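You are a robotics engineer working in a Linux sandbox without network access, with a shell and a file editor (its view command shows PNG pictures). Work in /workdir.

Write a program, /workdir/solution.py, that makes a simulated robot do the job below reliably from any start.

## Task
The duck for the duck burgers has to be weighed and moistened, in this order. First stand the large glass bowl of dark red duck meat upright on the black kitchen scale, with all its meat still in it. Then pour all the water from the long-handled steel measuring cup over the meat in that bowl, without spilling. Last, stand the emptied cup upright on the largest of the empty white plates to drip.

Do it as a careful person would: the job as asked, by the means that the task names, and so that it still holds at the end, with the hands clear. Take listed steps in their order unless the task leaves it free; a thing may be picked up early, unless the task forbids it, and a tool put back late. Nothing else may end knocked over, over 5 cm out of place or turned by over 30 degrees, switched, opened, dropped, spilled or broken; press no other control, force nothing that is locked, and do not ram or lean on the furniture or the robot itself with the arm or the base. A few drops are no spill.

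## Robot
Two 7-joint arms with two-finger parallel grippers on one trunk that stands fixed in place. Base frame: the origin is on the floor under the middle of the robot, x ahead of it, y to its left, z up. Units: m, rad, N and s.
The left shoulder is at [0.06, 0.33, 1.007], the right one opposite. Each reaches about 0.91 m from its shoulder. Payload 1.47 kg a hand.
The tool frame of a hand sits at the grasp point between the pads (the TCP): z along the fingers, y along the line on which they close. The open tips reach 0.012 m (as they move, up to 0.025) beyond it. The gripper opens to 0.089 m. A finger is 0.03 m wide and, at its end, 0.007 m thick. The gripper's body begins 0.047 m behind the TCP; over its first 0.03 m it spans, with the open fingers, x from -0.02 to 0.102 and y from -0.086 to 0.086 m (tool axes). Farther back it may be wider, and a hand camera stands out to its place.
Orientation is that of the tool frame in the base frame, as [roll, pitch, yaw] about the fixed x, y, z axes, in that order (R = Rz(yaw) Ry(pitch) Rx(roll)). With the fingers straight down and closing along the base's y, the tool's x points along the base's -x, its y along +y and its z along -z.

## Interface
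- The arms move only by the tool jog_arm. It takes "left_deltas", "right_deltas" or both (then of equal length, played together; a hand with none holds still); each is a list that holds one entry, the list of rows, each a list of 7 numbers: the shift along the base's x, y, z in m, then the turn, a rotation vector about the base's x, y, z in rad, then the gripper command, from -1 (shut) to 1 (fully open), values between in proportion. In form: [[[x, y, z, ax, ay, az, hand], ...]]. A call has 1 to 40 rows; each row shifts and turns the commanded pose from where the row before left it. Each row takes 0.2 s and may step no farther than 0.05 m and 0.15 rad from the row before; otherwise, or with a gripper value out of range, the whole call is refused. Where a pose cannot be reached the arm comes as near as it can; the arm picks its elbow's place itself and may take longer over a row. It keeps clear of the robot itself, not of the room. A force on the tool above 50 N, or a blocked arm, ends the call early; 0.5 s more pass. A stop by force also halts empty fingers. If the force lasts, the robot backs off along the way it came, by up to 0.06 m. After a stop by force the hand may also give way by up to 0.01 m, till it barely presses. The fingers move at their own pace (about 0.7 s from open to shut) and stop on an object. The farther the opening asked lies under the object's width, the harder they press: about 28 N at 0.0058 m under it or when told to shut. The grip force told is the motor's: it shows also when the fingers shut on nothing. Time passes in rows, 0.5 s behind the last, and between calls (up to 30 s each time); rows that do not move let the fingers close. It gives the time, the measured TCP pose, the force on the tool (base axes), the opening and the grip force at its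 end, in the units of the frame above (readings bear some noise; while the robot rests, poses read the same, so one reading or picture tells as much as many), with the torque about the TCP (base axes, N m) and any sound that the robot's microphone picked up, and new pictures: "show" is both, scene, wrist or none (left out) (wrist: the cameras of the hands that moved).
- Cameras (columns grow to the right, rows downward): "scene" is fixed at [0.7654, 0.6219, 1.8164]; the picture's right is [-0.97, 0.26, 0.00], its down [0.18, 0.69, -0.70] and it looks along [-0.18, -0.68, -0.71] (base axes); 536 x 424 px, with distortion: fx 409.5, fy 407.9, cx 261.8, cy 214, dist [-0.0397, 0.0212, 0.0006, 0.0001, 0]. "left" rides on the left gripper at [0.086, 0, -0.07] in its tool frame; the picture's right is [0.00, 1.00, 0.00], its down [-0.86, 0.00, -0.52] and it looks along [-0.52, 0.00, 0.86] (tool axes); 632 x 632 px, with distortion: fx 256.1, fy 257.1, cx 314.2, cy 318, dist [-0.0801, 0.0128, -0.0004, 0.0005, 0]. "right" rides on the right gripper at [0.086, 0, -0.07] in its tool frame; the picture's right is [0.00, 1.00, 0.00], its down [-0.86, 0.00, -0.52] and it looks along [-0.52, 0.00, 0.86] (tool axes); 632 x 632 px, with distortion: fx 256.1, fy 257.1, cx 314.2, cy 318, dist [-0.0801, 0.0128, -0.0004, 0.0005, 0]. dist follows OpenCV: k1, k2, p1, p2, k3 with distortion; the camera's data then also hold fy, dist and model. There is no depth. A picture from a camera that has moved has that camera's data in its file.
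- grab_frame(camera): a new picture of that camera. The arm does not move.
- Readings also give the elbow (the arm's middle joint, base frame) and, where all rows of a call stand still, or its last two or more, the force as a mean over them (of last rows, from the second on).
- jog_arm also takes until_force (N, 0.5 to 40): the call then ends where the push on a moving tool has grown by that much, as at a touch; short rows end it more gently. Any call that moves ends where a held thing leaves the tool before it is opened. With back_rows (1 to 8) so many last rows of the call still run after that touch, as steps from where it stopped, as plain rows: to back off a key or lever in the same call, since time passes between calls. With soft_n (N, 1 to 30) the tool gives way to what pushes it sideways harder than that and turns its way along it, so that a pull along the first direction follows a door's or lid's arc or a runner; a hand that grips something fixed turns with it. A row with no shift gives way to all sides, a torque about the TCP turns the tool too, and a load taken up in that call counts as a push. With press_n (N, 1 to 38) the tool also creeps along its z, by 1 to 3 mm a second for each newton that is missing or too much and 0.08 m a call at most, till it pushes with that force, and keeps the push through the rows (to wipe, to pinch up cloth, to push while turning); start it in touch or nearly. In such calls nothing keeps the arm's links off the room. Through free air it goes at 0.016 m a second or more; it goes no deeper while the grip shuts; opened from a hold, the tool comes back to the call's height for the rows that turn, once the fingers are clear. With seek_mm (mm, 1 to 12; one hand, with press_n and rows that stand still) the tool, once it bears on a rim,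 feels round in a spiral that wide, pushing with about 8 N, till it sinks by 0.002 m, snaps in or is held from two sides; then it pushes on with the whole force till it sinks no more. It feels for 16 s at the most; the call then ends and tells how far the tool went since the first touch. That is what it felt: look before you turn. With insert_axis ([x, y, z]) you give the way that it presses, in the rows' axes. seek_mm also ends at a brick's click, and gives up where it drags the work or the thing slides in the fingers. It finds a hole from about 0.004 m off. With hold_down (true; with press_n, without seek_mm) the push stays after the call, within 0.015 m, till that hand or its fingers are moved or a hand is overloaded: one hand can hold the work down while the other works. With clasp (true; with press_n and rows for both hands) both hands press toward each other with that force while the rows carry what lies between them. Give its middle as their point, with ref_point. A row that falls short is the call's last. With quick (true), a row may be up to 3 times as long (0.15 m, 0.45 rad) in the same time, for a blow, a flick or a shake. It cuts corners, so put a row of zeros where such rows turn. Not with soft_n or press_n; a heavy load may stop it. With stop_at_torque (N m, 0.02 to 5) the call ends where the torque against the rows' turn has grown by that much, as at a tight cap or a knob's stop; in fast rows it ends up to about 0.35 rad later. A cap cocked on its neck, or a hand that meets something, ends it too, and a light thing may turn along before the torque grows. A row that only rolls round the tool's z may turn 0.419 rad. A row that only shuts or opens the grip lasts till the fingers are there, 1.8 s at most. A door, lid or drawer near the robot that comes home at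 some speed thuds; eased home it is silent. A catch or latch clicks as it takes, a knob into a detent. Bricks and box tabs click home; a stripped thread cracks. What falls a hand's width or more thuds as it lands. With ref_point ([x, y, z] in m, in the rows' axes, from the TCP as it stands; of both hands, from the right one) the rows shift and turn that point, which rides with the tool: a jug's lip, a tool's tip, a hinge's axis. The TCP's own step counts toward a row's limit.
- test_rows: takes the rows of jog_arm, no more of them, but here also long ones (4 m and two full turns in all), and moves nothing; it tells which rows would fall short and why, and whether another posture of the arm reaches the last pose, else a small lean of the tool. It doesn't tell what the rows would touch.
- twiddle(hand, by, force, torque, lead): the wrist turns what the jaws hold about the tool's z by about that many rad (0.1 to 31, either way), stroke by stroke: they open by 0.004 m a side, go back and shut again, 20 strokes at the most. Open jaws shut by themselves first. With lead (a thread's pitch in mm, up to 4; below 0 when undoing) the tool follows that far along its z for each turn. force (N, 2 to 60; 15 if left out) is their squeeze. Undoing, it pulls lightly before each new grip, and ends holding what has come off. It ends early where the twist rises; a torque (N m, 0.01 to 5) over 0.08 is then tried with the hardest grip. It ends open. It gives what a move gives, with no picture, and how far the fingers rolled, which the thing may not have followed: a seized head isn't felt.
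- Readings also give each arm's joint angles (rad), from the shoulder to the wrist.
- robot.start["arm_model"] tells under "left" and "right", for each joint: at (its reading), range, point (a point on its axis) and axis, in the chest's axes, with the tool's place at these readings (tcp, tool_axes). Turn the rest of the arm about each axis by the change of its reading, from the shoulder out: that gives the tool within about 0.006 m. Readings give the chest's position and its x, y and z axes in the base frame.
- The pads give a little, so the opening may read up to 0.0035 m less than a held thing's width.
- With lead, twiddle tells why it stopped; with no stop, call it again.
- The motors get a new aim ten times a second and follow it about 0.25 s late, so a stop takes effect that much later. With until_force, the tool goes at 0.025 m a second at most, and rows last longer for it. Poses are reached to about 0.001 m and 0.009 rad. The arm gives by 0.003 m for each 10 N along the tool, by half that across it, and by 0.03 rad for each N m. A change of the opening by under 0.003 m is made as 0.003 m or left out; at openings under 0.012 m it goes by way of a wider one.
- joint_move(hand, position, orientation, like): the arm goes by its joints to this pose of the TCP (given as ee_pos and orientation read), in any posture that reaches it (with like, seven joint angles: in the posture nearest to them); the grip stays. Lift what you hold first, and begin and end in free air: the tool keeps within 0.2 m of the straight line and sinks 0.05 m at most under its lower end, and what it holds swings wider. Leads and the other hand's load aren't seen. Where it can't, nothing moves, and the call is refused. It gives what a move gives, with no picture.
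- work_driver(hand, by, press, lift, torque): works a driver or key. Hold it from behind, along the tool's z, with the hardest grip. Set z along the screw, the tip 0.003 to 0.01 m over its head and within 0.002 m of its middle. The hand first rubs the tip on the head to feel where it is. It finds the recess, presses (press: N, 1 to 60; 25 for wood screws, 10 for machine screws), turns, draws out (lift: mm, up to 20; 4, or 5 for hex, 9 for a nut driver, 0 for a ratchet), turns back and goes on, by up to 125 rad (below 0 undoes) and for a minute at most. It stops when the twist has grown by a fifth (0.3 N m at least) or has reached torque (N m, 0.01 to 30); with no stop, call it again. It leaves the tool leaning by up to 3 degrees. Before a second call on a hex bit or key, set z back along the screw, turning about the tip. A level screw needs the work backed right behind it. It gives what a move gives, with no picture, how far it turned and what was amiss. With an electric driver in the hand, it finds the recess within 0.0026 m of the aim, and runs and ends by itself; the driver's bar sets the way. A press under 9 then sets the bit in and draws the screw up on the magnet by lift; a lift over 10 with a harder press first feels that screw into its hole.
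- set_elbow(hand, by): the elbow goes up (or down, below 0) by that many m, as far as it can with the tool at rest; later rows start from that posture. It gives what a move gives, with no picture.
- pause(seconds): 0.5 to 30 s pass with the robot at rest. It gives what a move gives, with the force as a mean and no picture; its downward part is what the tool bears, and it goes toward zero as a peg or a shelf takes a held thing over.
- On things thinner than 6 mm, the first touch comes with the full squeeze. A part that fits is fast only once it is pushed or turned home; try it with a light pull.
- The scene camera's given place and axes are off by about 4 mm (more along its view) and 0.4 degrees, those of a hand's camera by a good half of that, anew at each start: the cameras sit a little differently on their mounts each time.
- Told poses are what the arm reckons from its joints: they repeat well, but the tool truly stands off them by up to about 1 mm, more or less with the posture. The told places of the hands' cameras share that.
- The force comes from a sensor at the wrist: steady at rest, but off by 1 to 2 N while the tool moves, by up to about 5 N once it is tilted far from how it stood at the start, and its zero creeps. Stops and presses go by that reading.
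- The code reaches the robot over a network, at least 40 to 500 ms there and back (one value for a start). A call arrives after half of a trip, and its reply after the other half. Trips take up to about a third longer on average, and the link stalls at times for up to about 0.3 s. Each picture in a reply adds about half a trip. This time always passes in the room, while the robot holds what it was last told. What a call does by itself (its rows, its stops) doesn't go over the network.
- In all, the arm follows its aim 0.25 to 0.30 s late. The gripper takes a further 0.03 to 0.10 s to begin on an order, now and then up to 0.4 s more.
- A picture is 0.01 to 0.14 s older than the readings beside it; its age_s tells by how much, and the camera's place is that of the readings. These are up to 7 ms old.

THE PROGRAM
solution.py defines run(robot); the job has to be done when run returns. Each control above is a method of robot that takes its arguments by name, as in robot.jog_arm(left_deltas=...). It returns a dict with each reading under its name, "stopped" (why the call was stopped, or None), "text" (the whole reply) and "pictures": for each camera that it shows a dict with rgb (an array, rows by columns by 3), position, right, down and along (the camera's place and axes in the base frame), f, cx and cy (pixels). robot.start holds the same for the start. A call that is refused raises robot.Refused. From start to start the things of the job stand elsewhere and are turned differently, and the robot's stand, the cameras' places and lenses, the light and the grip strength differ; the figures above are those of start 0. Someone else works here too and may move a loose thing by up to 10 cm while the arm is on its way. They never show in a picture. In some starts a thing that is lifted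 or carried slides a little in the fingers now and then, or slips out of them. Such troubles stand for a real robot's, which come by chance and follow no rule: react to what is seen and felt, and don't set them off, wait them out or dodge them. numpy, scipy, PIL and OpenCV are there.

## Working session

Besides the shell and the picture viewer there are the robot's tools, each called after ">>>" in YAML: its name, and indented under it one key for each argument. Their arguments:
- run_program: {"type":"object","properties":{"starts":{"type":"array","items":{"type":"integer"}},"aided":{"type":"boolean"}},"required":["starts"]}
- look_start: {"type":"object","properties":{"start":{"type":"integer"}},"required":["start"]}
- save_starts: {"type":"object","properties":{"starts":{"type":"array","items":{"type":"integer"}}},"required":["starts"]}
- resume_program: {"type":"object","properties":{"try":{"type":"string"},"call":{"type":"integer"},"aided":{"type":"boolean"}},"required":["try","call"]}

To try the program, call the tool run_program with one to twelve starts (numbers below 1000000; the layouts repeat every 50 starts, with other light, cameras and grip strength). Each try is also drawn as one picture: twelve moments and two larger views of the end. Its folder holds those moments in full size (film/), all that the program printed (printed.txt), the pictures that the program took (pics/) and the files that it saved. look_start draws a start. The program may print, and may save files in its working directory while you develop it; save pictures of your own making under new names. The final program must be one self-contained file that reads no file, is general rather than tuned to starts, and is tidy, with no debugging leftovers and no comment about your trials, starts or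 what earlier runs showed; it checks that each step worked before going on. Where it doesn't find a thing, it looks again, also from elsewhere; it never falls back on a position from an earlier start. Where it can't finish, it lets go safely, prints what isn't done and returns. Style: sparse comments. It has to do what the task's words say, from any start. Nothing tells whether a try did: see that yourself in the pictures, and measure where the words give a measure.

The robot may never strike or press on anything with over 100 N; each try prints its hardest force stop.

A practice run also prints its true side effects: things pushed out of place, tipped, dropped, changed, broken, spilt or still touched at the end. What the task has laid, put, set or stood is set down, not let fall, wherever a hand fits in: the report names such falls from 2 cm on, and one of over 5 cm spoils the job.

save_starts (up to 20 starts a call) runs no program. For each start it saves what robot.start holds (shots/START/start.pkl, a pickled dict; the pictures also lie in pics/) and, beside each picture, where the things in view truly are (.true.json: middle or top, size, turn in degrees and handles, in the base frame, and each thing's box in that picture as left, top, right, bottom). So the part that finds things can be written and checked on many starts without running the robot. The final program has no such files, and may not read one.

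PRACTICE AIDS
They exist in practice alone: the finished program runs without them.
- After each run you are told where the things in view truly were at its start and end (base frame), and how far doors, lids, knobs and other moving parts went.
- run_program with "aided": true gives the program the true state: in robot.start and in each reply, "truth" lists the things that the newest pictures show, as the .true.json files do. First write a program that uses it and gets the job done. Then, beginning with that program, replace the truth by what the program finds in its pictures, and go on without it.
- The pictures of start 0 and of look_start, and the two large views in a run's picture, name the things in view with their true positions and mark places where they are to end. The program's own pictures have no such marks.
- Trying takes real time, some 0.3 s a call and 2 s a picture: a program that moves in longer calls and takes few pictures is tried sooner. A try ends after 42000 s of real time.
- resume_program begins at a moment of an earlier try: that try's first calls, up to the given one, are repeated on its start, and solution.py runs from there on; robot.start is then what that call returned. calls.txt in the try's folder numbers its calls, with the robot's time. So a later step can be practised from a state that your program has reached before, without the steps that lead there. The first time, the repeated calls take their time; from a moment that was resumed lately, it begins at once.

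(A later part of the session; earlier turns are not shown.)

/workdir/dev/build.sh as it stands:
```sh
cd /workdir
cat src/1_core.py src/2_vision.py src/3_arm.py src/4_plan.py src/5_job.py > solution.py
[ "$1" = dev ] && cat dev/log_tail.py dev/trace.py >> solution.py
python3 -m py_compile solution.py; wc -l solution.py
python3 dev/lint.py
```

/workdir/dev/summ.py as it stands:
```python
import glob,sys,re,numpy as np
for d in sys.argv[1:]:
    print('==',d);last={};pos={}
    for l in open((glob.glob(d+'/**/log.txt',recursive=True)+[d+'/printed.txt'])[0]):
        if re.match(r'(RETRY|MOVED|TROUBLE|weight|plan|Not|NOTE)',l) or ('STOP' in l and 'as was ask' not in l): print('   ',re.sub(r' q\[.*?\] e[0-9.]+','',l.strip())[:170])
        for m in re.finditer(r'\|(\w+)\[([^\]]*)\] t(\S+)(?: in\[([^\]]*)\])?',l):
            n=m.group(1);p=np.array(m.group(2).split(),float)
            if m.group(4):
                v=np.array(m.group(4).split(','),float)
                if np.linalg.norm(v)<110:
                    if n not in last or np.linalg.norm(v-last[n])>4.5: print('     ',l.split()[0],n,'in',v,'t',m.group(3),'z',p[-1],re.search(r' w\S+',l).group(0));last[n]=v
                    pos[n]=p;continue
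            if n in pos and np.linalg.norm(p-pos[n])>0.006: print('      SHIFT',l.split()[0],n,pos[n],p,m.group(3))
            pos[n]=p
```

>>> run_program:
  starts: [39,64,94,15,49,21,72,3]
  aided: true

```text
start 39: the program ran to its end; ended at 284 s after 174 calls; force stops 0; side effects: none; picture: runs/030_start39/film.png
truly, at the start (base frame, m): large glass bowl middle [0.77, -0.219, 0.968], turned 90.0 degrees; kitchen scale pan top [0.467, 0.265, 0.948], turned 90.0 degrees; measuring cup middle [0.469, 0.087, 0.956], turned 179.0 degrees; side plate top [0.7, 0.11, 0.936], turned 90.0 degrees; tomato ketchup bottle flip lid middle [0.415, 0.44, 1.13], turned to -0.0 degrees (shut 0.0, open 150.0); kitchen scale middle [0.485, 0.265, 0.939], turned 90.0 degrees; half burger wrapper middle [0.536, -0.679, 0.947], its own corners [[0.534, -0.664, 0.934], [0.544, -0.667, 0.936], [0.548, -0.711, 0.93], [0.542, -0.713, 0.93]], 39% lying open; beef burger half middle [0.539, -0.704, 0.948]; tomato ketchup bottle middle [0.415, 0.44, 1.028], turned 90.0 degrees; beef burger half middle [0.54, -0.738, 0.948]; half burger wrapper middle [0.541, -0.764, 0.946], its own corners [[0.54, -0.782, 0.93], [0.536, -0.778, 0.93], [0.533, -0.729, 0.93], [0.537, -0.728, 0.93]], 41% lying open; kitchen scale tare button middle [0.571, 0.32, 0.949], slid to -0.0 (shut 0.0, open 0.002); processor start key middle [0.725, -0.599, 1.044], slid to -0.0 (shut 0.0, open 0.002); processor pulse key middle [0.743, -0.629, 1.044], slid to -0.0 (shut 0.0, open 0.002); portion scoop middle [0.629, -0.344, 0.942], turned 97.0 degrees; scoop thumb lever middle [0.594, -0.318, 0.949], turned to -0.0 degrees (shut 0.0, open 12.0)
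truly, at the end (base frame, m): large glass bowl middle [0.467, 0.271, 0.986], turned 171.0 degrees; measuring cup middle [0.726, 0.079, 0.962], turned -55.0 degrees; side plate top [0.7, 0.11, 0.936], turned 90.0 degrees; tomato ketchup bottle flip lid middle [0.415, 0.44, 1.13], turned to -0.0 degrees (shut 0.0, open 150.0); duck meat piece middle [0.462, 0.237, 0.991]; duck meat piece middle [0.474, 0.305, 0.989]; duck meat piece middle [0.466, 0.271, 0.966]; kitchen scale middle [0.485, 0.265, 0.939], turned 90.0 degrees; tomato ketchup bottle middle [0.415, 0.44, 1.028], turned 90.0 degrees; mild mustard bottle middle [0.41, 0.54, 1.022], turned 90.0 degrees; kitchen scale tare button middle [0.571, 0.32, 0.949], slid to -0.0 (shut 0.0, open 0.002); salt shaker middle [0.41, 0.64, 0.974], turned 90.0 degrees; pepper mill middle [0.41, 0.72, 1.02], turned 90.0 degrees; bun heel middle [0.68, 0.304, 0.938]; side plate middle [0.7, 0.11, 0.94], turned 90.0 degrees; tongs middle [0.48, 0.656, 0.945], turned 90.0 degrees
truly, parts that move: tomato ketchup bottle flip lid turns from 0 (shut) to 150 (open) degrees: -0 at the start, -0 to -0 on the way, -0 at the end; kitchen scale tare button slides from 0 (shut) to 2 (open) mm: -0 at the start, -0 to -0 on the way, -0 at the end; processor start key slides from 0 (shut) to 2 (open) mm: -0 at the start, -0 to -0 on the way, -0 at the end; processor pulse key slides from 0 (shut) to 2 (open) mm: -0 at the start, -0 to -0 on the way, -0 at the end; scoop thumb lever turns from 0 (shut) to 12 (open) degrees: -0 at the start, -0 to -0 on the way, -0 at the end; processor stop key slides from 0 (shut) to 2 (open) mm: -0 at the start, -0 to -0 on the way, -0 at the end
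RETRY advance the plate is out of this hand's reach
The bowl is on the scale, the water is poured and the cup is on the plate.

start 64: the program ran to its end; ended at 288 s after 156 calls; force stops 0; side effects: none; picture: runs/030_start64/film.png
truly, at the start (base frame, m): large glass bowl middle [0.933, -0.239, 0.968], turned -1.0 degrees; kitchen scale pan top [0.617, 0.215, 0.948], turned 90.0 degrees; measuring cup middle [0.631, 0.032, 0.956], turned 137.0 degrees; side plate top [0.85, 0.06, 0.936], turned 90.0 degrees; tomato ketchup bottle flip lid middle [0.565, 0.39, 1.13], turned to -0.0 degrees (shut 0.0, open 150.0); tomato ketchup bottle middle [0.565, 0.39, 1.028], turned 90.0 degrees; kitchen scale middle [0.635, 0.215, 0.939], turned 90.0 degrees; mild mustard bottle middle [0.56, 0.49, 1.022], turned 90.0 degrees
truly, at the end (base frame, m): large glass bowl middle [0.617, 0.211, 0.986], turned 2.0 degrees; kitchen scale pan top [0.617, 0.215, 0.948], turned 90.0 degrees; measuring cup middle [0.859, 0.101, 0.962], turned 86.0 degrees; side plate top [0.85, 0.06, 0.936], turned 90.0 degrees; tomato ketchup bottle flip lid middle [0.565, 0.39, 1.13], turned to -0.0 degrees (shut 0.0, open 150.0); duck meat piece middle [0.617, 0.245, 0.991]; duck meat piece middle [0.622, 0.177, 0.99]; tomato ketchup bottle middle [0.565, 0.39, 1.028], turned 90.0 degrees; duck meat piece middle [0.621, 0.211, 0.966]; kitchen scale middle [0.635, 0.215, 0.939], turned 90.0 degrees; kitchen scale tare button middle [0.721, 0.27, 0.949], slid to -0.0 (shut 0.0, open 0.002); mild mustard bottle middle [0.56, 0.49, 1.022], turned 90.0 degrees; bun heel middle [0.83, 0.255, 0.938]
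truly, parts that move: tomato ketchup bottle flip lid turns from 0 (shut) to 150 (open) degrees: -0 at the start, -0 to -0 on the way, -0 at the end; scoop thumb lever turns from 0 (shut) to 12 (open) degrees: -0 at the start, -0 to -0 on the way, -0 at the end; kitchen scale tare button slides from 0 (shut) to 2 (open) mm: -0 at the start, -0 to -0 on the way, -0 at the end
RETRY advance the plate is out of this hand's reach
The bowl is on the scale, the water is poured and the cup is on the plate.

start 94: the program ran to its end; ended at 202 s after 121 calls; force stops 0; side effects: none; picture: runs/030_start94/film.png
truly, at the start (base frame, m): large glass bowl middle [0.933, -0.164, 0.968], turned 98.0 degrees; kitchen scale pan top [0.617, 0.265, 0.948], turned 90.0 degrees; measuring cup middle [0.631, -0.01, 0.956], turned -129.0 degrees; side plate top [0.85, 0.11, 0.936], turned 90.0 degrees; half burger wrapper middle [0.686, -0.679, 0.947], its own corners [[0.684, -0.664, 0.934], [0.694, -0.667, 0.936], [0.698, -0.711, 0.93], [0.692, -0.713, 0.93]], 39% lying open; beef burger half middle [0.689, -0.704, 0.948]; tomato ketchup bottle flip lid middle [0.565, 0.44, 1.13], turned to -0.0 degrees (shut 0.0, open 150.0); beef burger half middle [0.69, -0.738, 0.948]
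truly, at the end (base frame, m): large glass bowl middle [0.621, 0.267, 0.986], turned 131.0 degrees; kitchen scale pan top [0.617, 0.265, 0.948], turned 90.0 degrees; measuring cup middle [0.877, 0.076, 0.962], turned -56.0 degrees; side plate top [0.85, 0.11, 0.936], turned 90.0 degrees; tomato ketchup bottle flip lid middle [0.565, 0.44, 1.13], turned to -0.0 degrees (shut 0.0, open 150.0); duck meat piece middle [0.594, 0.246, 0.991]; tomato ketchup bottle middle [0.565, 0.44, 1.028], turned 90.0 degrees; duck meat piece middle [0.648, 0.288, 0.989]; duck meat piece middle [0.62, 0.267, 0.966]; kitchen scale middle [0.635, 0.265, 0.939], turned 90.0 degrees; kitchen scale tare button middle [0.721, 0.32, 0.949], slid to -0.0 (shut 0.0, open 0.002); mild mustard bottle middle [0.56, 0.54, 1.022], turned 90.0 degrees; bun heel middle [0.83, 0.304, 0.938]; salt shaker middle [0.56, 0.64, 0.974], turned 90.0 degrees
truly, parts that move: tomato ketchup bottle flip lid turns from 0 (shut) to 150 (open) degrees: -0 at the start, -0 to -0 on the way, -0 at the end; scoop thumb lever turns from 0 (shut) to 12 (open) degrees: -0 at the start, -0 to -0 on the way, -0 at the end; kitchen scale tare button slides from 0 (shut) to 2 (open) mm: -0 at the start, -0 to -0 on the way, -0 at the end
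The bowl is on the scale, the water is poured and the cup is on the plate.

start 15: the program ran to its end; ended at 246 s after 157 calls; force stops 0; side effects: none; picture: runs/030_start15/film.png
truly, at the start (base frame, m): large glass bowl middle [0.92, -0.269, 0.968], turned 90.0 degrees; kitchen scale pan top [0.617, 0.215, 0.948], turned 90.0 degrees; measuring cup middle [0.613, -0.025, 0.956], turned -134.0 degrees; side plate top [0.843, -0.012, 0.936], turned 5.0 degrees; tomato ketchup bottle flip lid middle [0.565, 0.39, 1.13], turned to -0.0 degrees (shut 0.0, open 150.0); tomato ketchup bottle middle [0.565, 0.39, 1.028], turned 90.0 degrees; kitchen scale middle [0.635, 0.215, 0.939], turned 90.0 degrees; mild mustard bottle middle [0.56, 0.49, 1.022], turned 90.0 degrees
truly, at the end (base frame, m): large glass bowl middle [0.623, 0.211, 0.986], turned 127.0 degrees; kitchen scale pan top [0.617, 0.215, 0.948], turned 90.0 degrees; measuring cup middle [0.866, -0.047, 0.962], turned -64.0 degrees; side plate top [0.843, -0.012, 0.936], turned 5.0 degrees; duck meat piece middle [0.597, 0.189, 0.991]; tomato ketchup bottle flip lid middle [0.565, 0.39, 1.13], turned to -0.0 degrees (shut 0.0, open 150.0); duck meat piece middle [0.651, 0.231, 0.989]; duck meat piece middle [0.623, 0.212, 0.966]; kitchen scale middle [0.635, 0.215, 0.939], turned 90.0 degrees; tomato ketchup bottle middle [0.565, 0.39, 1.028], turned 90.0 degrees; kitchen scale tare button middle [0.721, 0.27, 0.949], slid to -0.0 (shut 0.0, open 0.002); mild mustard bottle middle [0.56, 0.49, 1.022], turned 90.0 degrees; pepper mill middle [0.56, 0.67, 1.02], turned 90.0 degrees; salt shaker middle [0.56, 0.59, 0.974], turned 90.0 degrees; bun heel middle [0.83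, 0.255, 0.938]; side plate middle [0.843, -0.012, 0.94], turned 5.0 degrees
truly, parts that move: tomato ketchup bottle flip lid turns from 0 (shut) to 150 (open) degrees: -0 at the start, -0 to -0 on the way, -0 at the end; scoop thumb lever turns from 0 (shut) to 12 (open) degrees: -0 at the start, -0 to -0 on the way, -0 at the end; kitchen scale tare button slides from 0 (shut) to 2 (open) mm: -0 at the start, -0 to -0 on the way, -0 at the end
RETRY advance the bowl slid in the fingers as it was lifted
The bowl is on the scale, the water is poured and the cup is on the plate.

start 49: the program ran to its end; ended at 199 s after 121 calls; force stops 0; side effects: none; picture: runs/030_start49/film.png
truly, at the start (base frame, m): large glass bowl middle [0.92, -0.269, 0.968], turned 90.0 degrees; kitchen scale pan top [0.617, 0.215, 0.948], turned 90.0 degrees; measuring cup middle [0.604, -0.048, 0.956], turned -113.0 degrees; side plate top [0.84, 0.007, 0.936], turned -95.0 degrees; tomato ketchup bottle flip lid middle [0.565, 0.39, 1.13], turned to -0.0 degrees (shut 0.0, open 150.0); tomato ketchup bottle middle [0.565, 0.39, 1.028], turned 90.0 degrees; kitchen scale middle [0.635, 0.215, 0.939], turned 90.0 degrees
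truly, at the end (base frame, m): large glass bowl middle [0.625, 0.222, 0.986], turned 121.0 degrees; kitchen scale pan top [0.617, 0.215, 0.948], turned 90.0 degrees; measuring cup middle [0.869, -0.027, 0.962], turned -59.0 degrees; side plate top [0.84, 0.007, 0.936], turned -95.0 degrees; duck meat piece middle [0.594, 0.208, 0.991]; tomato ketchup bottle flip lid middle [0.565, 0.39, 1.13], turned to -0.0 degrees (shut 0.0, open 150.0); duck meat piece middle [0.656, 0.238, 0.989]; duck meat piece middle [0.624, 0.224, 0.966]; kitchen scale middle [0.635, 0.215, 0.939], turned 90.0 degrees; tomato ketchup bottle middle [0.565, 0.39, 1.028], turned 90.0 degrees; kitchen scale tare button middle [0.721, 0.27, 0.949], slid to -0.0 (shut 0.0, open 0.002); mild mustard bottle middle [0.56, 0.49, 1.022], turned 90.0 degrees; pepper mill middle [0.56, 0.67, 1.02], turned 90.0 degrees; bun heel middle [0.83, 0.254, 0.938]; salt shaker middle [0.56, 0.59, 0.974], turned 90.0 degrees; side plate middle [0.84, 0.007, 0.94], turned -95.0 degrees
truly, parts that move: tomato ketchup bottle flip lid turns from 0 (shut) to 150 (open) degrees: -0 at the start, -0 to -0 on the way, -0 at the end; scoop thumb lever turns from 0 (shut) to 12 (open) degrees: -0 at the start, -0 to -0 on the way, -0 at the end; kitchen scale tare button slides from 0 (shut) to 2 (open) mm: -0 at the start, -0 to -0 on the way, -0 at the end
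The bowl is on the scale, the water is poured and the cup is on the plate.

start 21: the program ran to its end; ended at 255 s after 141 calls; force stops 0; side effects: none; picture: runs/030_start21/film.png
truly, at the start (base frame, m): large glass bowl middle [0.937, -0.258, 0.968], turned -96.0 degrees; kitchen scale pan top [0.617, 0.165, 0.948], turned 90.0 degrees; measuring cup middle [0.608, -0.157, 0.956], turned -178.0 degrees; side plate top [0.85, 0.01, 0.936], turned 90.0 degrees; tomato ketchup bottle flip lid middle [0.565, 0.34, 1.13], turned to -0.0 degrees (shut 0.0, open 150.0); tomato ketchup bottle middle [0.565, 0.34, 1.028], turned 90.0 degrees; kitchen scale middle [0.635, 0.165, 0.939], turned 90.0 degrees; glass herb bowl middle [0.635, -0.3, 0.958], turned 90.0 degrees; mild mustard bottle middle [0.56, 0.44, 1.022], turned 90.0 degrees
truly, at the end (base frame, m): large glass bowl middle [0.619, 0.169, 0.986], turned -56.0 degrees; kitchen scale pan top [0.617, 0.165, 0.948], turned 90.0 degrees; measuring cup middle [0.868, -0.028, 0.962], turned -67.0 degrees; side plate top [0.85, 0.01, 0.936], turned 90.0 degrees; duck meat piece middle [0.589, 0.151, 0.989]; tomato ketchup bottle flip lid middle [0.565, 0.34, 1.13], turned to -0.0 degrees (shut 0.0, open 150.0); duck meat piece middle [0.648, 0.187, 0.991]; duck meat piece middle [0.619, 0.168, 0.966]; kitchen scale middle [0.635, 0.165, 0.939], turned 90.0 degrees; tomato ketchup bottle middle [0.565, 0.34, 1.028], turned 90.0 degrees; kitchen scale tare button middle [0.721, 0.22, 0.949], slid to -0.0 (shut 0.0, open 0.002); mild mustard bottle middle [0.56, 0.44, 1.022], turned 90.0 degrees; pepper mill middle [0.56, 0.62, 1.02], turned 90.0 degrees; salt shaker middle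 [0.56, 0.54, 0.974], turned 90.0 degrees; bun heel middle [0.83, 0.205, 0.938]; side plate middle [0.85, 0.01, 0.94], turned 90.0 degrees
truly, parts that move: tomato ketchup bottle flip lid turns from 0 (shut) to 150 (open) degrees: -0 at the start, -0 to -0 on the way, -0 at the end; scoop thumb lever turns from 0 (shut) to 12 (open) degrees: -0 at the start, -0 to -0 on the way, -0 at the end; kitchen scale tare button slides from 0 (shut) to 2 (open) mm: -0 at the start, -0 to -0 on the way, -0 at the end
The bowl is on the scale, the water is poured and the cup is on the plate.

start 72: the program ran to its end; ended at 256 s after 134 calls; force stops 0; side effects: none; picture: runs/030_start72/film.png
truly, at the start (base frame, m): large glass bowl middle [0.92, -0.319, 0.968], turned 90.0 degrees; kitchen scale pan top [0.617, 0.165, 0.948], turned 90.0 degrees; measuring cup middle [0.621, -0.031, 0.956], turned -119.0 degrees; side plate top [0.85, 0.01, 0.936], turned 90.0 degrees; tomato ketchup bottle flip lid middle [0.565, 0.34, 1.13], turned to -0.0 degrees (shut 0.0, open 150.0); tomato ketchup bottle middle [0.565, 0.34, 1.028], turned 90.0 degrees
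truly, at the end (base frame, m): large glass bowl middle [0.624, 0.168, 0.986], turned 141.0 degrees; kitchen scale pan top [0.617, 0.165, 0.948], turned 90.0 degrees; measuring cup middle [0.875, -0.025, 0.962], turned -62.0 degrees; side plate top [0.85, 0.01, 0.936], turned 90.0 degrees; duck meat piece middle [0.602, 0.141, 0.991]; tomato ketchup bottle flip lid middle [0.565, 0.34, 1.13], turned to -0.0 degrees (shut 0.0, open 150.0); duck meat piece middle [0.646, 0.194, 0.989]; duck meat piece middle [0.623, 0.168, 0.966]; kitchen scale middle [0.635, 0.165, 0.939], turned 90.0 degrees; tomato ketchup bottle middle [0.565, 0.34, 1.028], turned 90.0 degrees; kitchen scale tare button middle [0.721, 0.22, 0.949], slid to -0.0 (shut 0.0, open 0.002); mild mustard bottle middle [0.56, 0.44, 1.022], turned 90.0 degrees; pepper mill middle [0.56, 0.62, 1.02], turned 90.0 degrees; salt shaker middle [0.56, 0.54, 0.974], turned 90.0 degrees; bun heel middle [0.83, 0.205, 0.938]; side plate middle [0.85, 0.01, 0.94], turned 90.0 degrees
truly, parts that move: tomato ketchup bottle flip lid turns from 0 (shut) to 150 (open) degrees: -0 at the start, -0 to -0 on the way, -0 at the end; scoop thumb lever turns from 0 (shut) to 12 (open) degrees: -0 at the start, -0 to -0 on the way, -0 at the end; kitchen scale tare button slides from 0 (shut) to 2 (open) mm: -0 at the start, -0 to -0 on the way, -0 at the end
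The bowl is on the scale, the water is poured and the cup is on the plate.

start 3: the program ran to its end; ended at 242 s after 143 calls; force stops 0; side effects: none; picture: runs/030_start3/film.png
truly, at the start (base frame, m): large glass bowl middle [0.92, -0.269, 0.968], turned 90.0 degrees; kitchen scale pan top [0.617, 0.215, 0.948], turned 90.0 degrees; measuring cup middle [0.564, 0.005, 0.956], turned 78.0 degrees; side plate top [0.85, 0.06, 0.936], turned 90.0 degrees; tomato ketchup bottle flip lid middle [0.565, 0.39, 1.13], turned to -0.0 degrees (shut 0.0, open 150.0)
truly, at the end (base frame, m): large glass bowl middle [0.619, 0.22, 0.986], turned 142.0 degrees; kitchen scale pan top [0.617, 0.215, 0.948], turned 90.0 degrees; measuring cup middle [0.871, 0.025, 0.962], turned -62.0 degrees; side plate top [0.85, 0.06, 0.936], turned 90.0 degrees; duck meat piece middle [0.598, 0.193, 0.991]; tomato ketchup bottle flip lid middle [0.565, 0.39, 1.13], turned to -0.0 degrees (shut 0.0, open 150.0); duck meat piece middle [0.641, 0.246, 0.989]; duck meat piece middle [0.618, 0.22, 0.966]; kitchen scale middle [0.635, 0.215, 0.939], turned 90.0 degrees; tomato ketchup bottle middle [0.565, 0.39, 1.028], turned 90.0 degrees; kitchen scale tare button middle [0.721, 0.27, 0.949], slid to -0.0 (shut 0.0, open 0.002); mild mustard bottle middle [0.56, 0.49, 1.022], turned 90.0 degrees; pepper mill middle [0.56, 0.67, 1.02], turned 90.0 degrees; salt shaker middle [0.56, 0.59, 0.974], turned 90.0 degrees; bun heel middle [0.83, 0.254, 0.938]; side plate middle [0.85, 0.06, 0.94], turned 90.0 degrees
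truly, parts that move: tomato ketchup bottle flip lid turns from 0 (shut) to 150 (open) degrees: -0 at the start, -0 to -0 on the way, -0 at the end; scoop thumb lever turns from 0 (shut) to 12 (open) degrees: -0 at the start, -0 to -0 on the way, -0 at the end; kitchen scale tare button slides from 0 (shut) to 2 (open) mm: -0 at the start, -0 to -0 on the way, -0 at the end
The bowl is on the scale, the water is poured and the cup is on the plate.
```

```bash
cd /workdir && cp -r src old/src_cradle3 && python3 dev/summ.py runs/030_*
```

```text
== runs/030_start15
    plan bowl right c1.6 az-8 lean54 z0.991 h8 >44
      43.3 bowl in [-43.  47.  40.] t 9 z 0.975  w0.0127
    NOTE slid
    RETRY advance the bowl slid in the fingers as it was lifted
      45.1 bowl in [-35.  55.  37.] t 3 z 0.985  w0.0084
    plan bowl right c1.9 az7 lean54 z0.991 h-7 >44
      66.3 bowl in [-37.  54.  32.] t 0 z 0.968  w0.0079
      79.7 bowl in [-43.  54.  32.] t 4 z 1.049  w0.0079
    plan cup right c4.3 az8 lean25 z0.960 h-142 >52
      109.7 cup in [-33.  26. -11.] t 0 z 0.976  w0.0792
    plan cup right c2.4 az0 lean66 z0.954 h-90 lip152 to44
      140.6 cup in [ 4. 43.  2.] t 1 z 0.957  w0.0773
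    plan cup right c-2.2 az1 lean57 z0.955 h-90 >22
      220.2 cup in [ 8. 42.  4.] t 2 z 0.979  w0.0773
== runs/030_start21
    plan bowl right c1.7 az3 lean54 z0.991 h-3 >42
      43.6 bowl in [-36. -54.  32.] t 1 z 0.968  w0.009
    plan cup right c5.7 az-12 lean5 z0.960 h-167 >35
      98.6 cup in [-40.  10.   0.] t 0 z 0.976  w0.0797
    plan cup right c2.4 az-41 lean66 z0.954 h-90 lip152 to27
      134.7 cup in [ 3. 42.  4.] t 0 z 0.956  w0.0771
      140.0 cup in [-1. 43.  1.] t 18 z 1.088  w0.0781
    NOTE slid
      SHIFT 194.4 cup [ 0.616 -0.184  0.966] [ 0.618 -0.186  0.958] 2
    plan cup right c-1.0 az-38 lean57 z0.955 h-90 >23
      226.3 cup in [ 6. 42.  4.] t 1 z 0.957  w0.0771
== runs/030_start3
    plan bowl right c1.5 az-8 lean54 z0.991 h8 >45
      39.3 bowl in [-35.  53.  33.] t 1 z 0.969  w0.0084
    plan cup right c5.0 az117 lean5 z0.960 h-39 >-51
      88.0 cup in [32. 26.  7.] t 0 z 0.956  w0.0796
    plan cup right c2.4 az-1 lean66 z0.954 h-90 lip152 to45
      130.0 cup in [ 4. 41.  5.] t 0 z 0.956  w0.0771
      164.0 cup in [ 9. 42.  7.] t 48 z 1.106  w0.0764
      183.3 cup in [13. 40. 13.] t 2 z 0.958  w0.0745
    plan cup right c1.4 az9 lean57 z0.955 h-90 >26
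      215.2 cup in [ 7. 41.  4.] t 1 z 0.957  w0.0771
== runs/030_start39
    plan bowl right c0.4 az-23 lean47 z0.991 h23 >56
      43.4 bowl in [-30.  55.  38.] t 1 z 0.968  w0.0081
    plan cup right c4.6 az-38 lean5 z0.960 h-142 >64
      89.6 cup in [-33.  25.   2.] t 0 z 0.956  w0.0792
    plan cup right c2.4 az12 lean66 z0.954 h-90 lip165 to41
      122.3 cup in [ 4. 42.  5.] t 0 z 0.975  w0.0771
    plan cup right c-2.3 az12 lean57 z0.955 h-90 >35
    NOTE slid
    RETRY advance the plate is out of this hand's reach
      SHIFT 222.7 cup [0.517 0.044 0.965] [0.524 0.049 0.956] 0
    plan cup right c-1.9 az26 lean57 z0.955 h-90 >35
      258.1 cup in [10. 43.  5.] t 2 z 0.998  w0.0765
== runs/030_start49
    plan bowl right c1.6 az8 lean54 z0.991 h-8 >44
      40.1 bowl in [-37. -55.  30.] t 1 z 0.969  w0.0092
      41.8 bowl in [-37. -55.  37.] t 1 z 0.982  w0.0084
      61.6 bowl in [-40. -55.  41.] t 2 z 0.987  w0.0076
    plan cup right c2.4 az-23 lean66 z0.954 h-90 lip152 to44
      84.0 cup in [ 5. 43.  0.] t 2 z 0.959  w0.0776
      101.6 cup in [ 9. 42.  3.] t 50 z 1.108  w0.0764
    NOTE slid
      122.1 cup in [14. 42.  8.] t 1 z 1.093  w0.0748
    plan cup right c-1.6 az-14 lean57 z0.955 h-90 >23
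      166.1 cup in [ 8. 42.  4.] t 2 z 0.959  w0.0773
== runs/030_start64
    plan bowl right c2.2 az42 lean47 z0.991 h-42 >44
      47.5 bowl in [-31.  56.  39.] t 0 z 0.968  w0.008
      53.6 bowl in [-37.  56.  41.] t 3 z 1.047  w0.0083
    plan cup right c2.5 az48 lean66 z0.954 h90 lip-165 to74
      102.1 cup in [  4. -41.   2.] t 1 z 0.957  w0.0771
    plan cup right c2.8 az47 lean57 z0.955 h90 >26
      198.1 cup in [  3. -41.   7.] t 15 z 1.074  w0.0768
    NOTE slid
    RETRY advance the plate is out of this hand's reach
      SHIFT 213.1 cup [0.637 0.041 0.958] [0.638 0.048 0.956] 0
    plan cup left c2.3 az31 lean57 z0.955 h90 >6
      253.4 cup in [  7. -42.   3.] t 3 z 0.959  w0.0771
      264.3 cup in [ 14. -41.  10.] t 3 z 1.082  w0.0752
== runs/030_start72
    plan bowl right c1.4 az-8 lean54 z0.991 h8 >41
      45.8 bowl in [-36.  54.  31.] t 1 z 0.968  w0.0091
      47.7 bowl in [-37.  54.  38.] t 1 z 0.983  w0.008
    plan cup right c5.8 az49 lean25 z0.960 h-167 >77
      99.6 cup in [-40.   8. -14.] t 0 z 0.956  w0.0792
    plan cup right c2.4 az-2 lean66 z0.954 h-90 lip152 to41
      131.4 cup in [ 5. 42.  0.] t 1 z 0.958  w0.0775
    plan cup right c-1.3 az-2 lean57 z0.955 h-90 >23
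      232.7 cup in [ 9. 42.  5.] t 2 z 0.999  w0.0764
== runs/030_start94
    plan bowl right c2.7 az13 lean54 z0.991 h-13 >47
      42.0 bowl in [-37. -54.  31.] t 1 z 0.968  w0.0084
    plan cup right c2.4 az-39 lean66 z0.954 h-90 lip165 to32
      87.3 cup in [ 4. 43.  1.] t 1 z 0.957  w0.0772
      132.1 cup in [10. 42.  6.] t 2 z 1.101  w0.076
    plan cup left c1.6 az-84 lean44 z0.966 h-39 >-15
      174.8 cup in [18. 27. 31.] t 0 z 0.956  w0.0792
```

View /workdir/runs/030_start64/film.png

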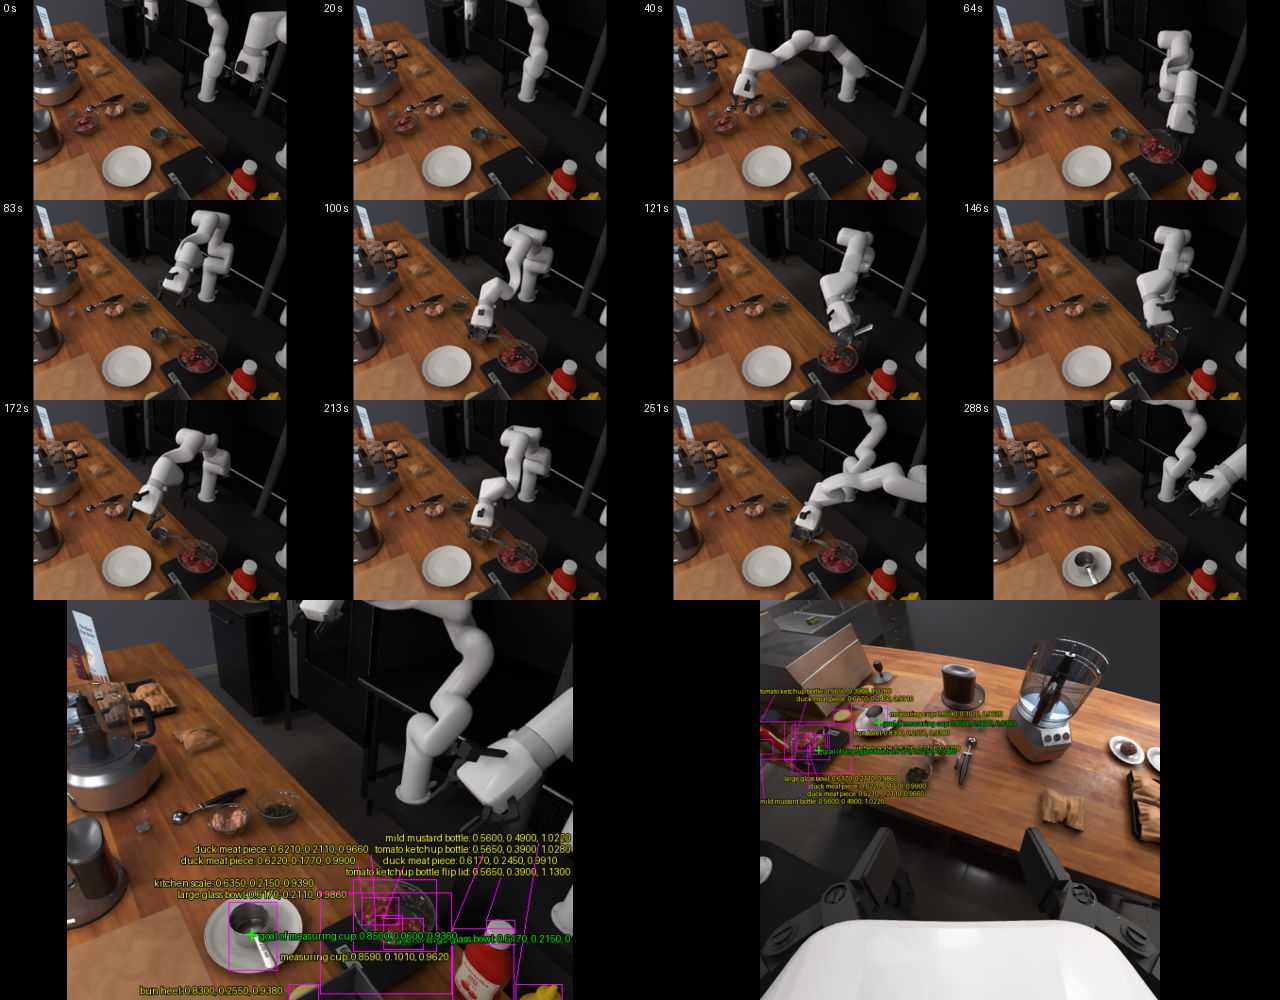

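```bash
cd /workdir && f=$(find runs/030_start64 -name log.txt); awk '/^  18[6-9]\./{p=1} p' $f | grep -v "pic \|test" | cut -c1-190 | head -90
```

```text
(no output)
```

```bash
cd /workdir && f=$(find runs/030_start64 -name log.txt); awk '/^  19[0-9]\./{p=1} p' $f | grep -v "pic \|test" | cut -c1-190 | head -80
```

```text
  191.0 jog_a r p[0.659 0.004 0.954] q[0.5 0.4 0.0 1.8 1.8 0.2 -2.0] e1.26 w0.0888 g0.1 f[1.8 -3.0 -1.7]
  inhand cup 5mm 2deg
plan cup right c2.8 az47 lean57 z0.955 h90 >26
  193.1 jog_a r p[0.659 0.004 0.954] q[0.5 0.4 0.0 1.8 1.8 0.2 -2.0] e1.26 w0.0771 g21.0 f[1.8 -3.0 -1.8] |cup[0.633 0.037 0.958] t1 in[7, -41, 3]
  194.9 jog_a r p[0.659 0.004 0.974] q[0.5 0.4 0.0 1.8 1.7 0.2 -1.8] e1.26 w0.0771 g21.1 f[1.7 -2.9 -2.5] |cup[0.633 0.038 0.978] t1 in[7, -42, 4]
  inhand cup 5mm 1deg
  198.1 jog_a r p[0.658 0.004 1.074] q[0.6 0.2 -0.0 1.8 1.2 0.3 -1.3] e1.28 w0.0768 g21.0 f[1.9 -2.7 -2.6] |cup[0.634 0.038 1.074] t15 in[3, -41, 7]
  199.5 jog_a r p[0.66 0.004 1.075] q[0.6 0.2 -0.0 1.8 1.2 0.3 -1.3] e1.28 w0.0768 g21.5 f[1.8 -2.8 -2.6] |cup[0.635 0.037 1.074] t15 in[3, -41, 7]
  inhand cup 3mm 13deg
NOTE slid
  see plate 0.93 [0.851, 0.062, 0.935] yaw0 err[1, 2]
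RETRY advance the plate is out of this hand's reach
  202.4 pause r p[0.659 0.004 1.075] q[0.6 0.2 -0.0 1.8 1.2 0.3 -1.3] e1.28 w0.0768 g20.9 f[1.8 -2.8 -2.6] |cup[0.635 0.038 1.074] t15 in[3, -41, 8]
  204.9 jog_a r p[0.659 0.005 0.984] q[0.5 0.4 0.1 1.8 1.6 0.2 -1.8] e1.26 w0.0768 g21.3 f[1.8 -2.7 -2.6] |cup[0.635 0.039 0.983] t15 in[4, -41, 7]
  206.2 pause r p[0.659 0.005 0.984] q[0.5 0.4 0.1 1.8 1.6 0.2 -1.8] e1.26 w0.0768 g20.8 f[1.7 -2.7 -2.6]
  209.5 jog_a r p[0.659 0.004 0.962] q[0.5 0.4 0.1 1.8 1.7 0.2 -1.9] e1.26 w0.0768 g21.0 f[1.9 -3.0 -2.6] |cup[0.636 0.039 0.961] t9 in[4, -40, 9] STOP stopped in row 13 (right hand): the fo
  211.6 jog_a r p[0.659 0.005 0.958] q[0.5 0.4 0.1 1.8 1.8 0.2 -1.9] e1.26 w0.0765 g20.9 f[1.7 -3.0 -2.7] |cup[0.637 0.041 0.958] t2 in[6, -41, 10] STOP stopped in row 6 (right hand): the fo
  213.1 jog_a r p[0.659 0.004 0.959] q[0.5 0.4 0.1 1.8 1.8 0.2 -1.9] e1.26 w0.0888 g0.0 f[1.8 -3.0 -2.1] |cup[0.638 0.048 0.956] t0
  214.7 jog_a r p[0.658 0.004 0.954] q[0.5 0.4 0.1 1.8 1.8 0.2 -2.0] e1.26 w0.0888 g0.1 f[1.8 -2.7 -1.8]
  217.4 jog_a r p[0.624 -0.032 1.016] q[0.4 0.2 0.1 2.0 1.6 0.3 -1.7] e1.29 w0.0888 g0.0 f[1.8 -3.0 -1.9]
  219.8 jog_a r p[0.767 0.019 1.109] q[0.8 0.6 -0.4 1.3 0.5 0.5 -0.3] e1.22 w0.0888 g0.1 f[1.4 -1.3 -1.7]
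  see plate 0.99 [0.851, 0.061, 0.935] yaw0 err[1, 1]
  222.9 jog_a r p[0.576 -0.042 1.115] q[1.1 -0.2 -0.5 2.2 -0.2 0.2 0.2] e1.30 w0.0888 g0.1 f[1.5 -1.5 -1.5]
  see cup 1.02 [0.659, 0.014, 0.932] yaw120 err[-2, 2]
  see cup 1.02 [0.659, 0.014, 0.932] yaw120 err[-2, 2]
  225.9 jog_a r p[0.577 -0.042 1.23] q[1.1 -0.2 -0.6 1.9 -0.2 0.6 0.1] e1.30 w0.0888 g0.1 f[1.6 -1.5 -1.5]
  230.5 jog_a r p[0.4 -0.499 1.338] q[0.8 -1.1 -0.6 1.9 -0.4 1.3 -0.3] e1.18 w0.0888 g0.1 f[1.3 -1.2 -1.6]
  232.8 joint r p[0.4 -0.5 1.337] q[-0.4 -0.6 -0.3 1.8 0.6 1.3 -1.0] e1.28 w0.0888 g0.1 f[1.6 -1.3 -1.9]
  237.8 jog_a l p[0.62 -0.01 1.23] q[-1.6 -1.0 1.4 1.1 0.4 1.3 0.8] e1.16 w0.0888 g0.1 f[0.4 0.0 0.1]
  241.4 joint l p[0.62 -0.009 1.23] q[0.7 0.5 0.2 1.0 -1.1 1.5 1.4] e1.25 w0.0888 g0.1 f[0.2 0.1 -0.1]
  243.8 jog_a l p[0.62 -0.009 1.067] q[0.7 0.4 0.2 1.5 -1.1 1.2 1.8] e1.26 w0.0888 g0.0 f[0.3 0.2 0.2]
  see cup 1.00 [0.659, 0.015, 0.926] yaw120 err[-2, 3]
  246.1 jog_a l p[0.62 -0.008 1.006] q[0.7 0.5 0.1 1.6 -1.2 1.2 1.9] e1.25 w0.0888 g0.1 f[0.4 0.0 0.2]
  see cup 0.99 [0.659, 0.014, 0.927] yaw121 err[-2, 3]
  251.2 jog_a l p[0.657 0.012 0.955] q[0.7 0.6 0.1 1.6 -1.2 1.1 1.9] e1.23 w0.0888 g0.0 f[0.2 -0.1 0.3]
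  inhand cup 4mm 3deg
plan cup left c2.3 az31 lean57 z0.955 h90 >6
  253.4 jog_a l p[0.657 0.012 0.955] q[0.7 0.6 0.1 1.6 -1.2 1.1 1.9] e1.23 w0.0771 g20.8 f[0.1 -0.5 0.4] |cup[0.641 0.052 0.959] t3 in[7, -42, 3]
  255.2 jog_a l p[0.657 0.013 0.975] q[0.7 0.5 0.1 1.5 -1.2 1.1 1.9] e1.23 w0.0771 g20.7 f[0.2 0.0 -0.7] |cup[0.641 0.052 0.979] t3 in[7, -42, 3]
  inhand cup 4mm 0deg
  258.4 jog_a l p[0.657 0.012 1.076] q[0.7 0.5 0.1 1.4 -1.1 1.2 1.7] e1.25 w0.0771 g20.7 f[0.2 0.0 -0.5] |cup[0.64 0.052 1.08] t3 in[7, -43, 2]
  259.8 jog_a l p[0.657 0.012 1.076] q[0.7 0.5 0.1 1.4 -1.1 1.2 1.7] e1.25 w0.0771 g20.8 f[0.3 0.0 -0.5]
  inhand cup 4mm 1deg
  see plate 0.94 [0.851, 0.063, 0.928] yaw0 err[1, 3]
  264.3 jog_a l p[0.848 0.061 1.076] q[0.3 0.8 0.2 1.0 -1.0 0.6 1.0] e1.17 w0.0752 g20.9 f[-0.1 0.1 -0.4] |cup[0.859 0.103 1.082] t3 in[14, -41, 10]
  inhand cup 9mm 2deg
  see plate 0.29 [0.912, 0.063, 0.939] yaw0 err[62, 3] MISS
  see plate 0.96 [0.844, 0.055, 0.94] yaw0 err[-6, -5]
  268.3 jog_a l p[0.848 0.06 0.991] q[0.3 0.9 0.1 1.1 -1.1 0.5 1.3] e1.16 w0.0752 g20.7 f[0.1 0.1 -0.3] |cup[0.859 0.103 0.998] t2 in[14, -41, 10]
  269.5 pause l p[0.848 0.06 0.992] q[0.3 0.9 0.1 1.1 -1.1 0.5 1.3] e1.16 w0.0752 g21.1 f[0.1 0.1 -0.3]
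  274.1 jog_a l p[0.848 0.06 0.957] q[0.3 0.9 0.1 1.1 -1.2 0.5 1.4] e1.15 w0.0752 g20.3 f[-0.2 0.2 1.1] |cup[0.859 0.103 0.964] t2 in[14, -41, 9] STOP stopped in row 19 (left hand): the forc
  275.7 jog_a l p[0.848 0.06 0.957] q[0.3 0.9 0.1 1.1 -1.2 0.5 1.4] e1.15 w0.0888 g0.0 f[0.2 0.0 0.4] |cup[0.859 0.101 0.962] t0
  278.4 jog_a l p[0.797 0.055 1.02] q[0.4 0.6 0.1 1.3 -1.2 0.5 1.4] e1.21 w0.0888 g0.0 f[0.3 0.3 0.4]
  280.6 jog_a l p[0.761 0.091 1.112] q[-0.2 0.4 0.6 1.5 -0.5 0.4 0.4] e1.25 w0.0888 g0.0 f[0.2 0.1 0.2]
  see cup 0.95 [0.861, 0.06, 0.927] yaw86 err[5, 2]
  see cup 0.95 [0.861, 0.06, 0.927] yaw86 err[5, 2]
  see plate 0.91 [0.852, 0.061, 0.928] yaw0 err[2, 1]
  284.9 jog_a l p[0.525 0.221 1.126] q[-0.2 -0.6 0.4 2.5 0.6 0.4 -0.5] e1.28 w0.0888 g0.2 f[0.3 0.2 0.2]
  see bowl 0.92 [0.617, 0.214, 0.946] yaw0 err[0, 3]
  meat 951
  see cup 0.98 [0.868, 0.056, 0.926] yaw88 err[12, -1]
  288.1 jog_a l p[0.525 0.22 1.23] q[-0.3 -0.6 0.4 2.2 0.5 0.7 -0.4] e1.27 w0.0888 g0.0 f[0.2 0.3 -0.1]
The bowl is on the scale, the water is poured and the cup is on the plate.
```

```bash
cd /workdir && sh dev/build.sh && grep -n "#" solution.py && grep -nE "truth|open\(|pickle|print\(" solution.py; awk '{ if (length($0)>m) m=length($0) } END {print m}' solution.py
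```

```text
1168 solution.py
undefined set() | unused set()
bad attr set() | long []
43:# Geometry. A pose is a 4 x 4 matrix; a thing's origin is the middle of its foot.
128:# Vision. A thing's look is made of parts: lines that show as edges and patches of a colour.
129:# Round parts look the same however the thing is turned.
337:# Motion
518:# Planning. Shapes are rows of balls: x, y, z, radius. A grip is a thing's pose in the tool frame.
519:# A plan either takes the tool to a goal, or pours over a lip with the tool toward an azimuth.
550:# A cradle has one finger under the handle, which bears the cup should it slip between the pads.
551:# A steep one keeps the hand clear of the plate's rim.
789:# The job
791:# Opening to come in with, opening to squeeze with, and the widths that mean a good grip.
817:    # Looking
931:    # Handling
1062:    # The steps
1164:        print(f"Note: {doubt}.")
1166:        print(f"Not done: {'; '.join(words for _, words in job.undone())} ({reason}).")
1168:        print("The bowl is on the scale, the water is poured and the cup is on the plate.")
114
```

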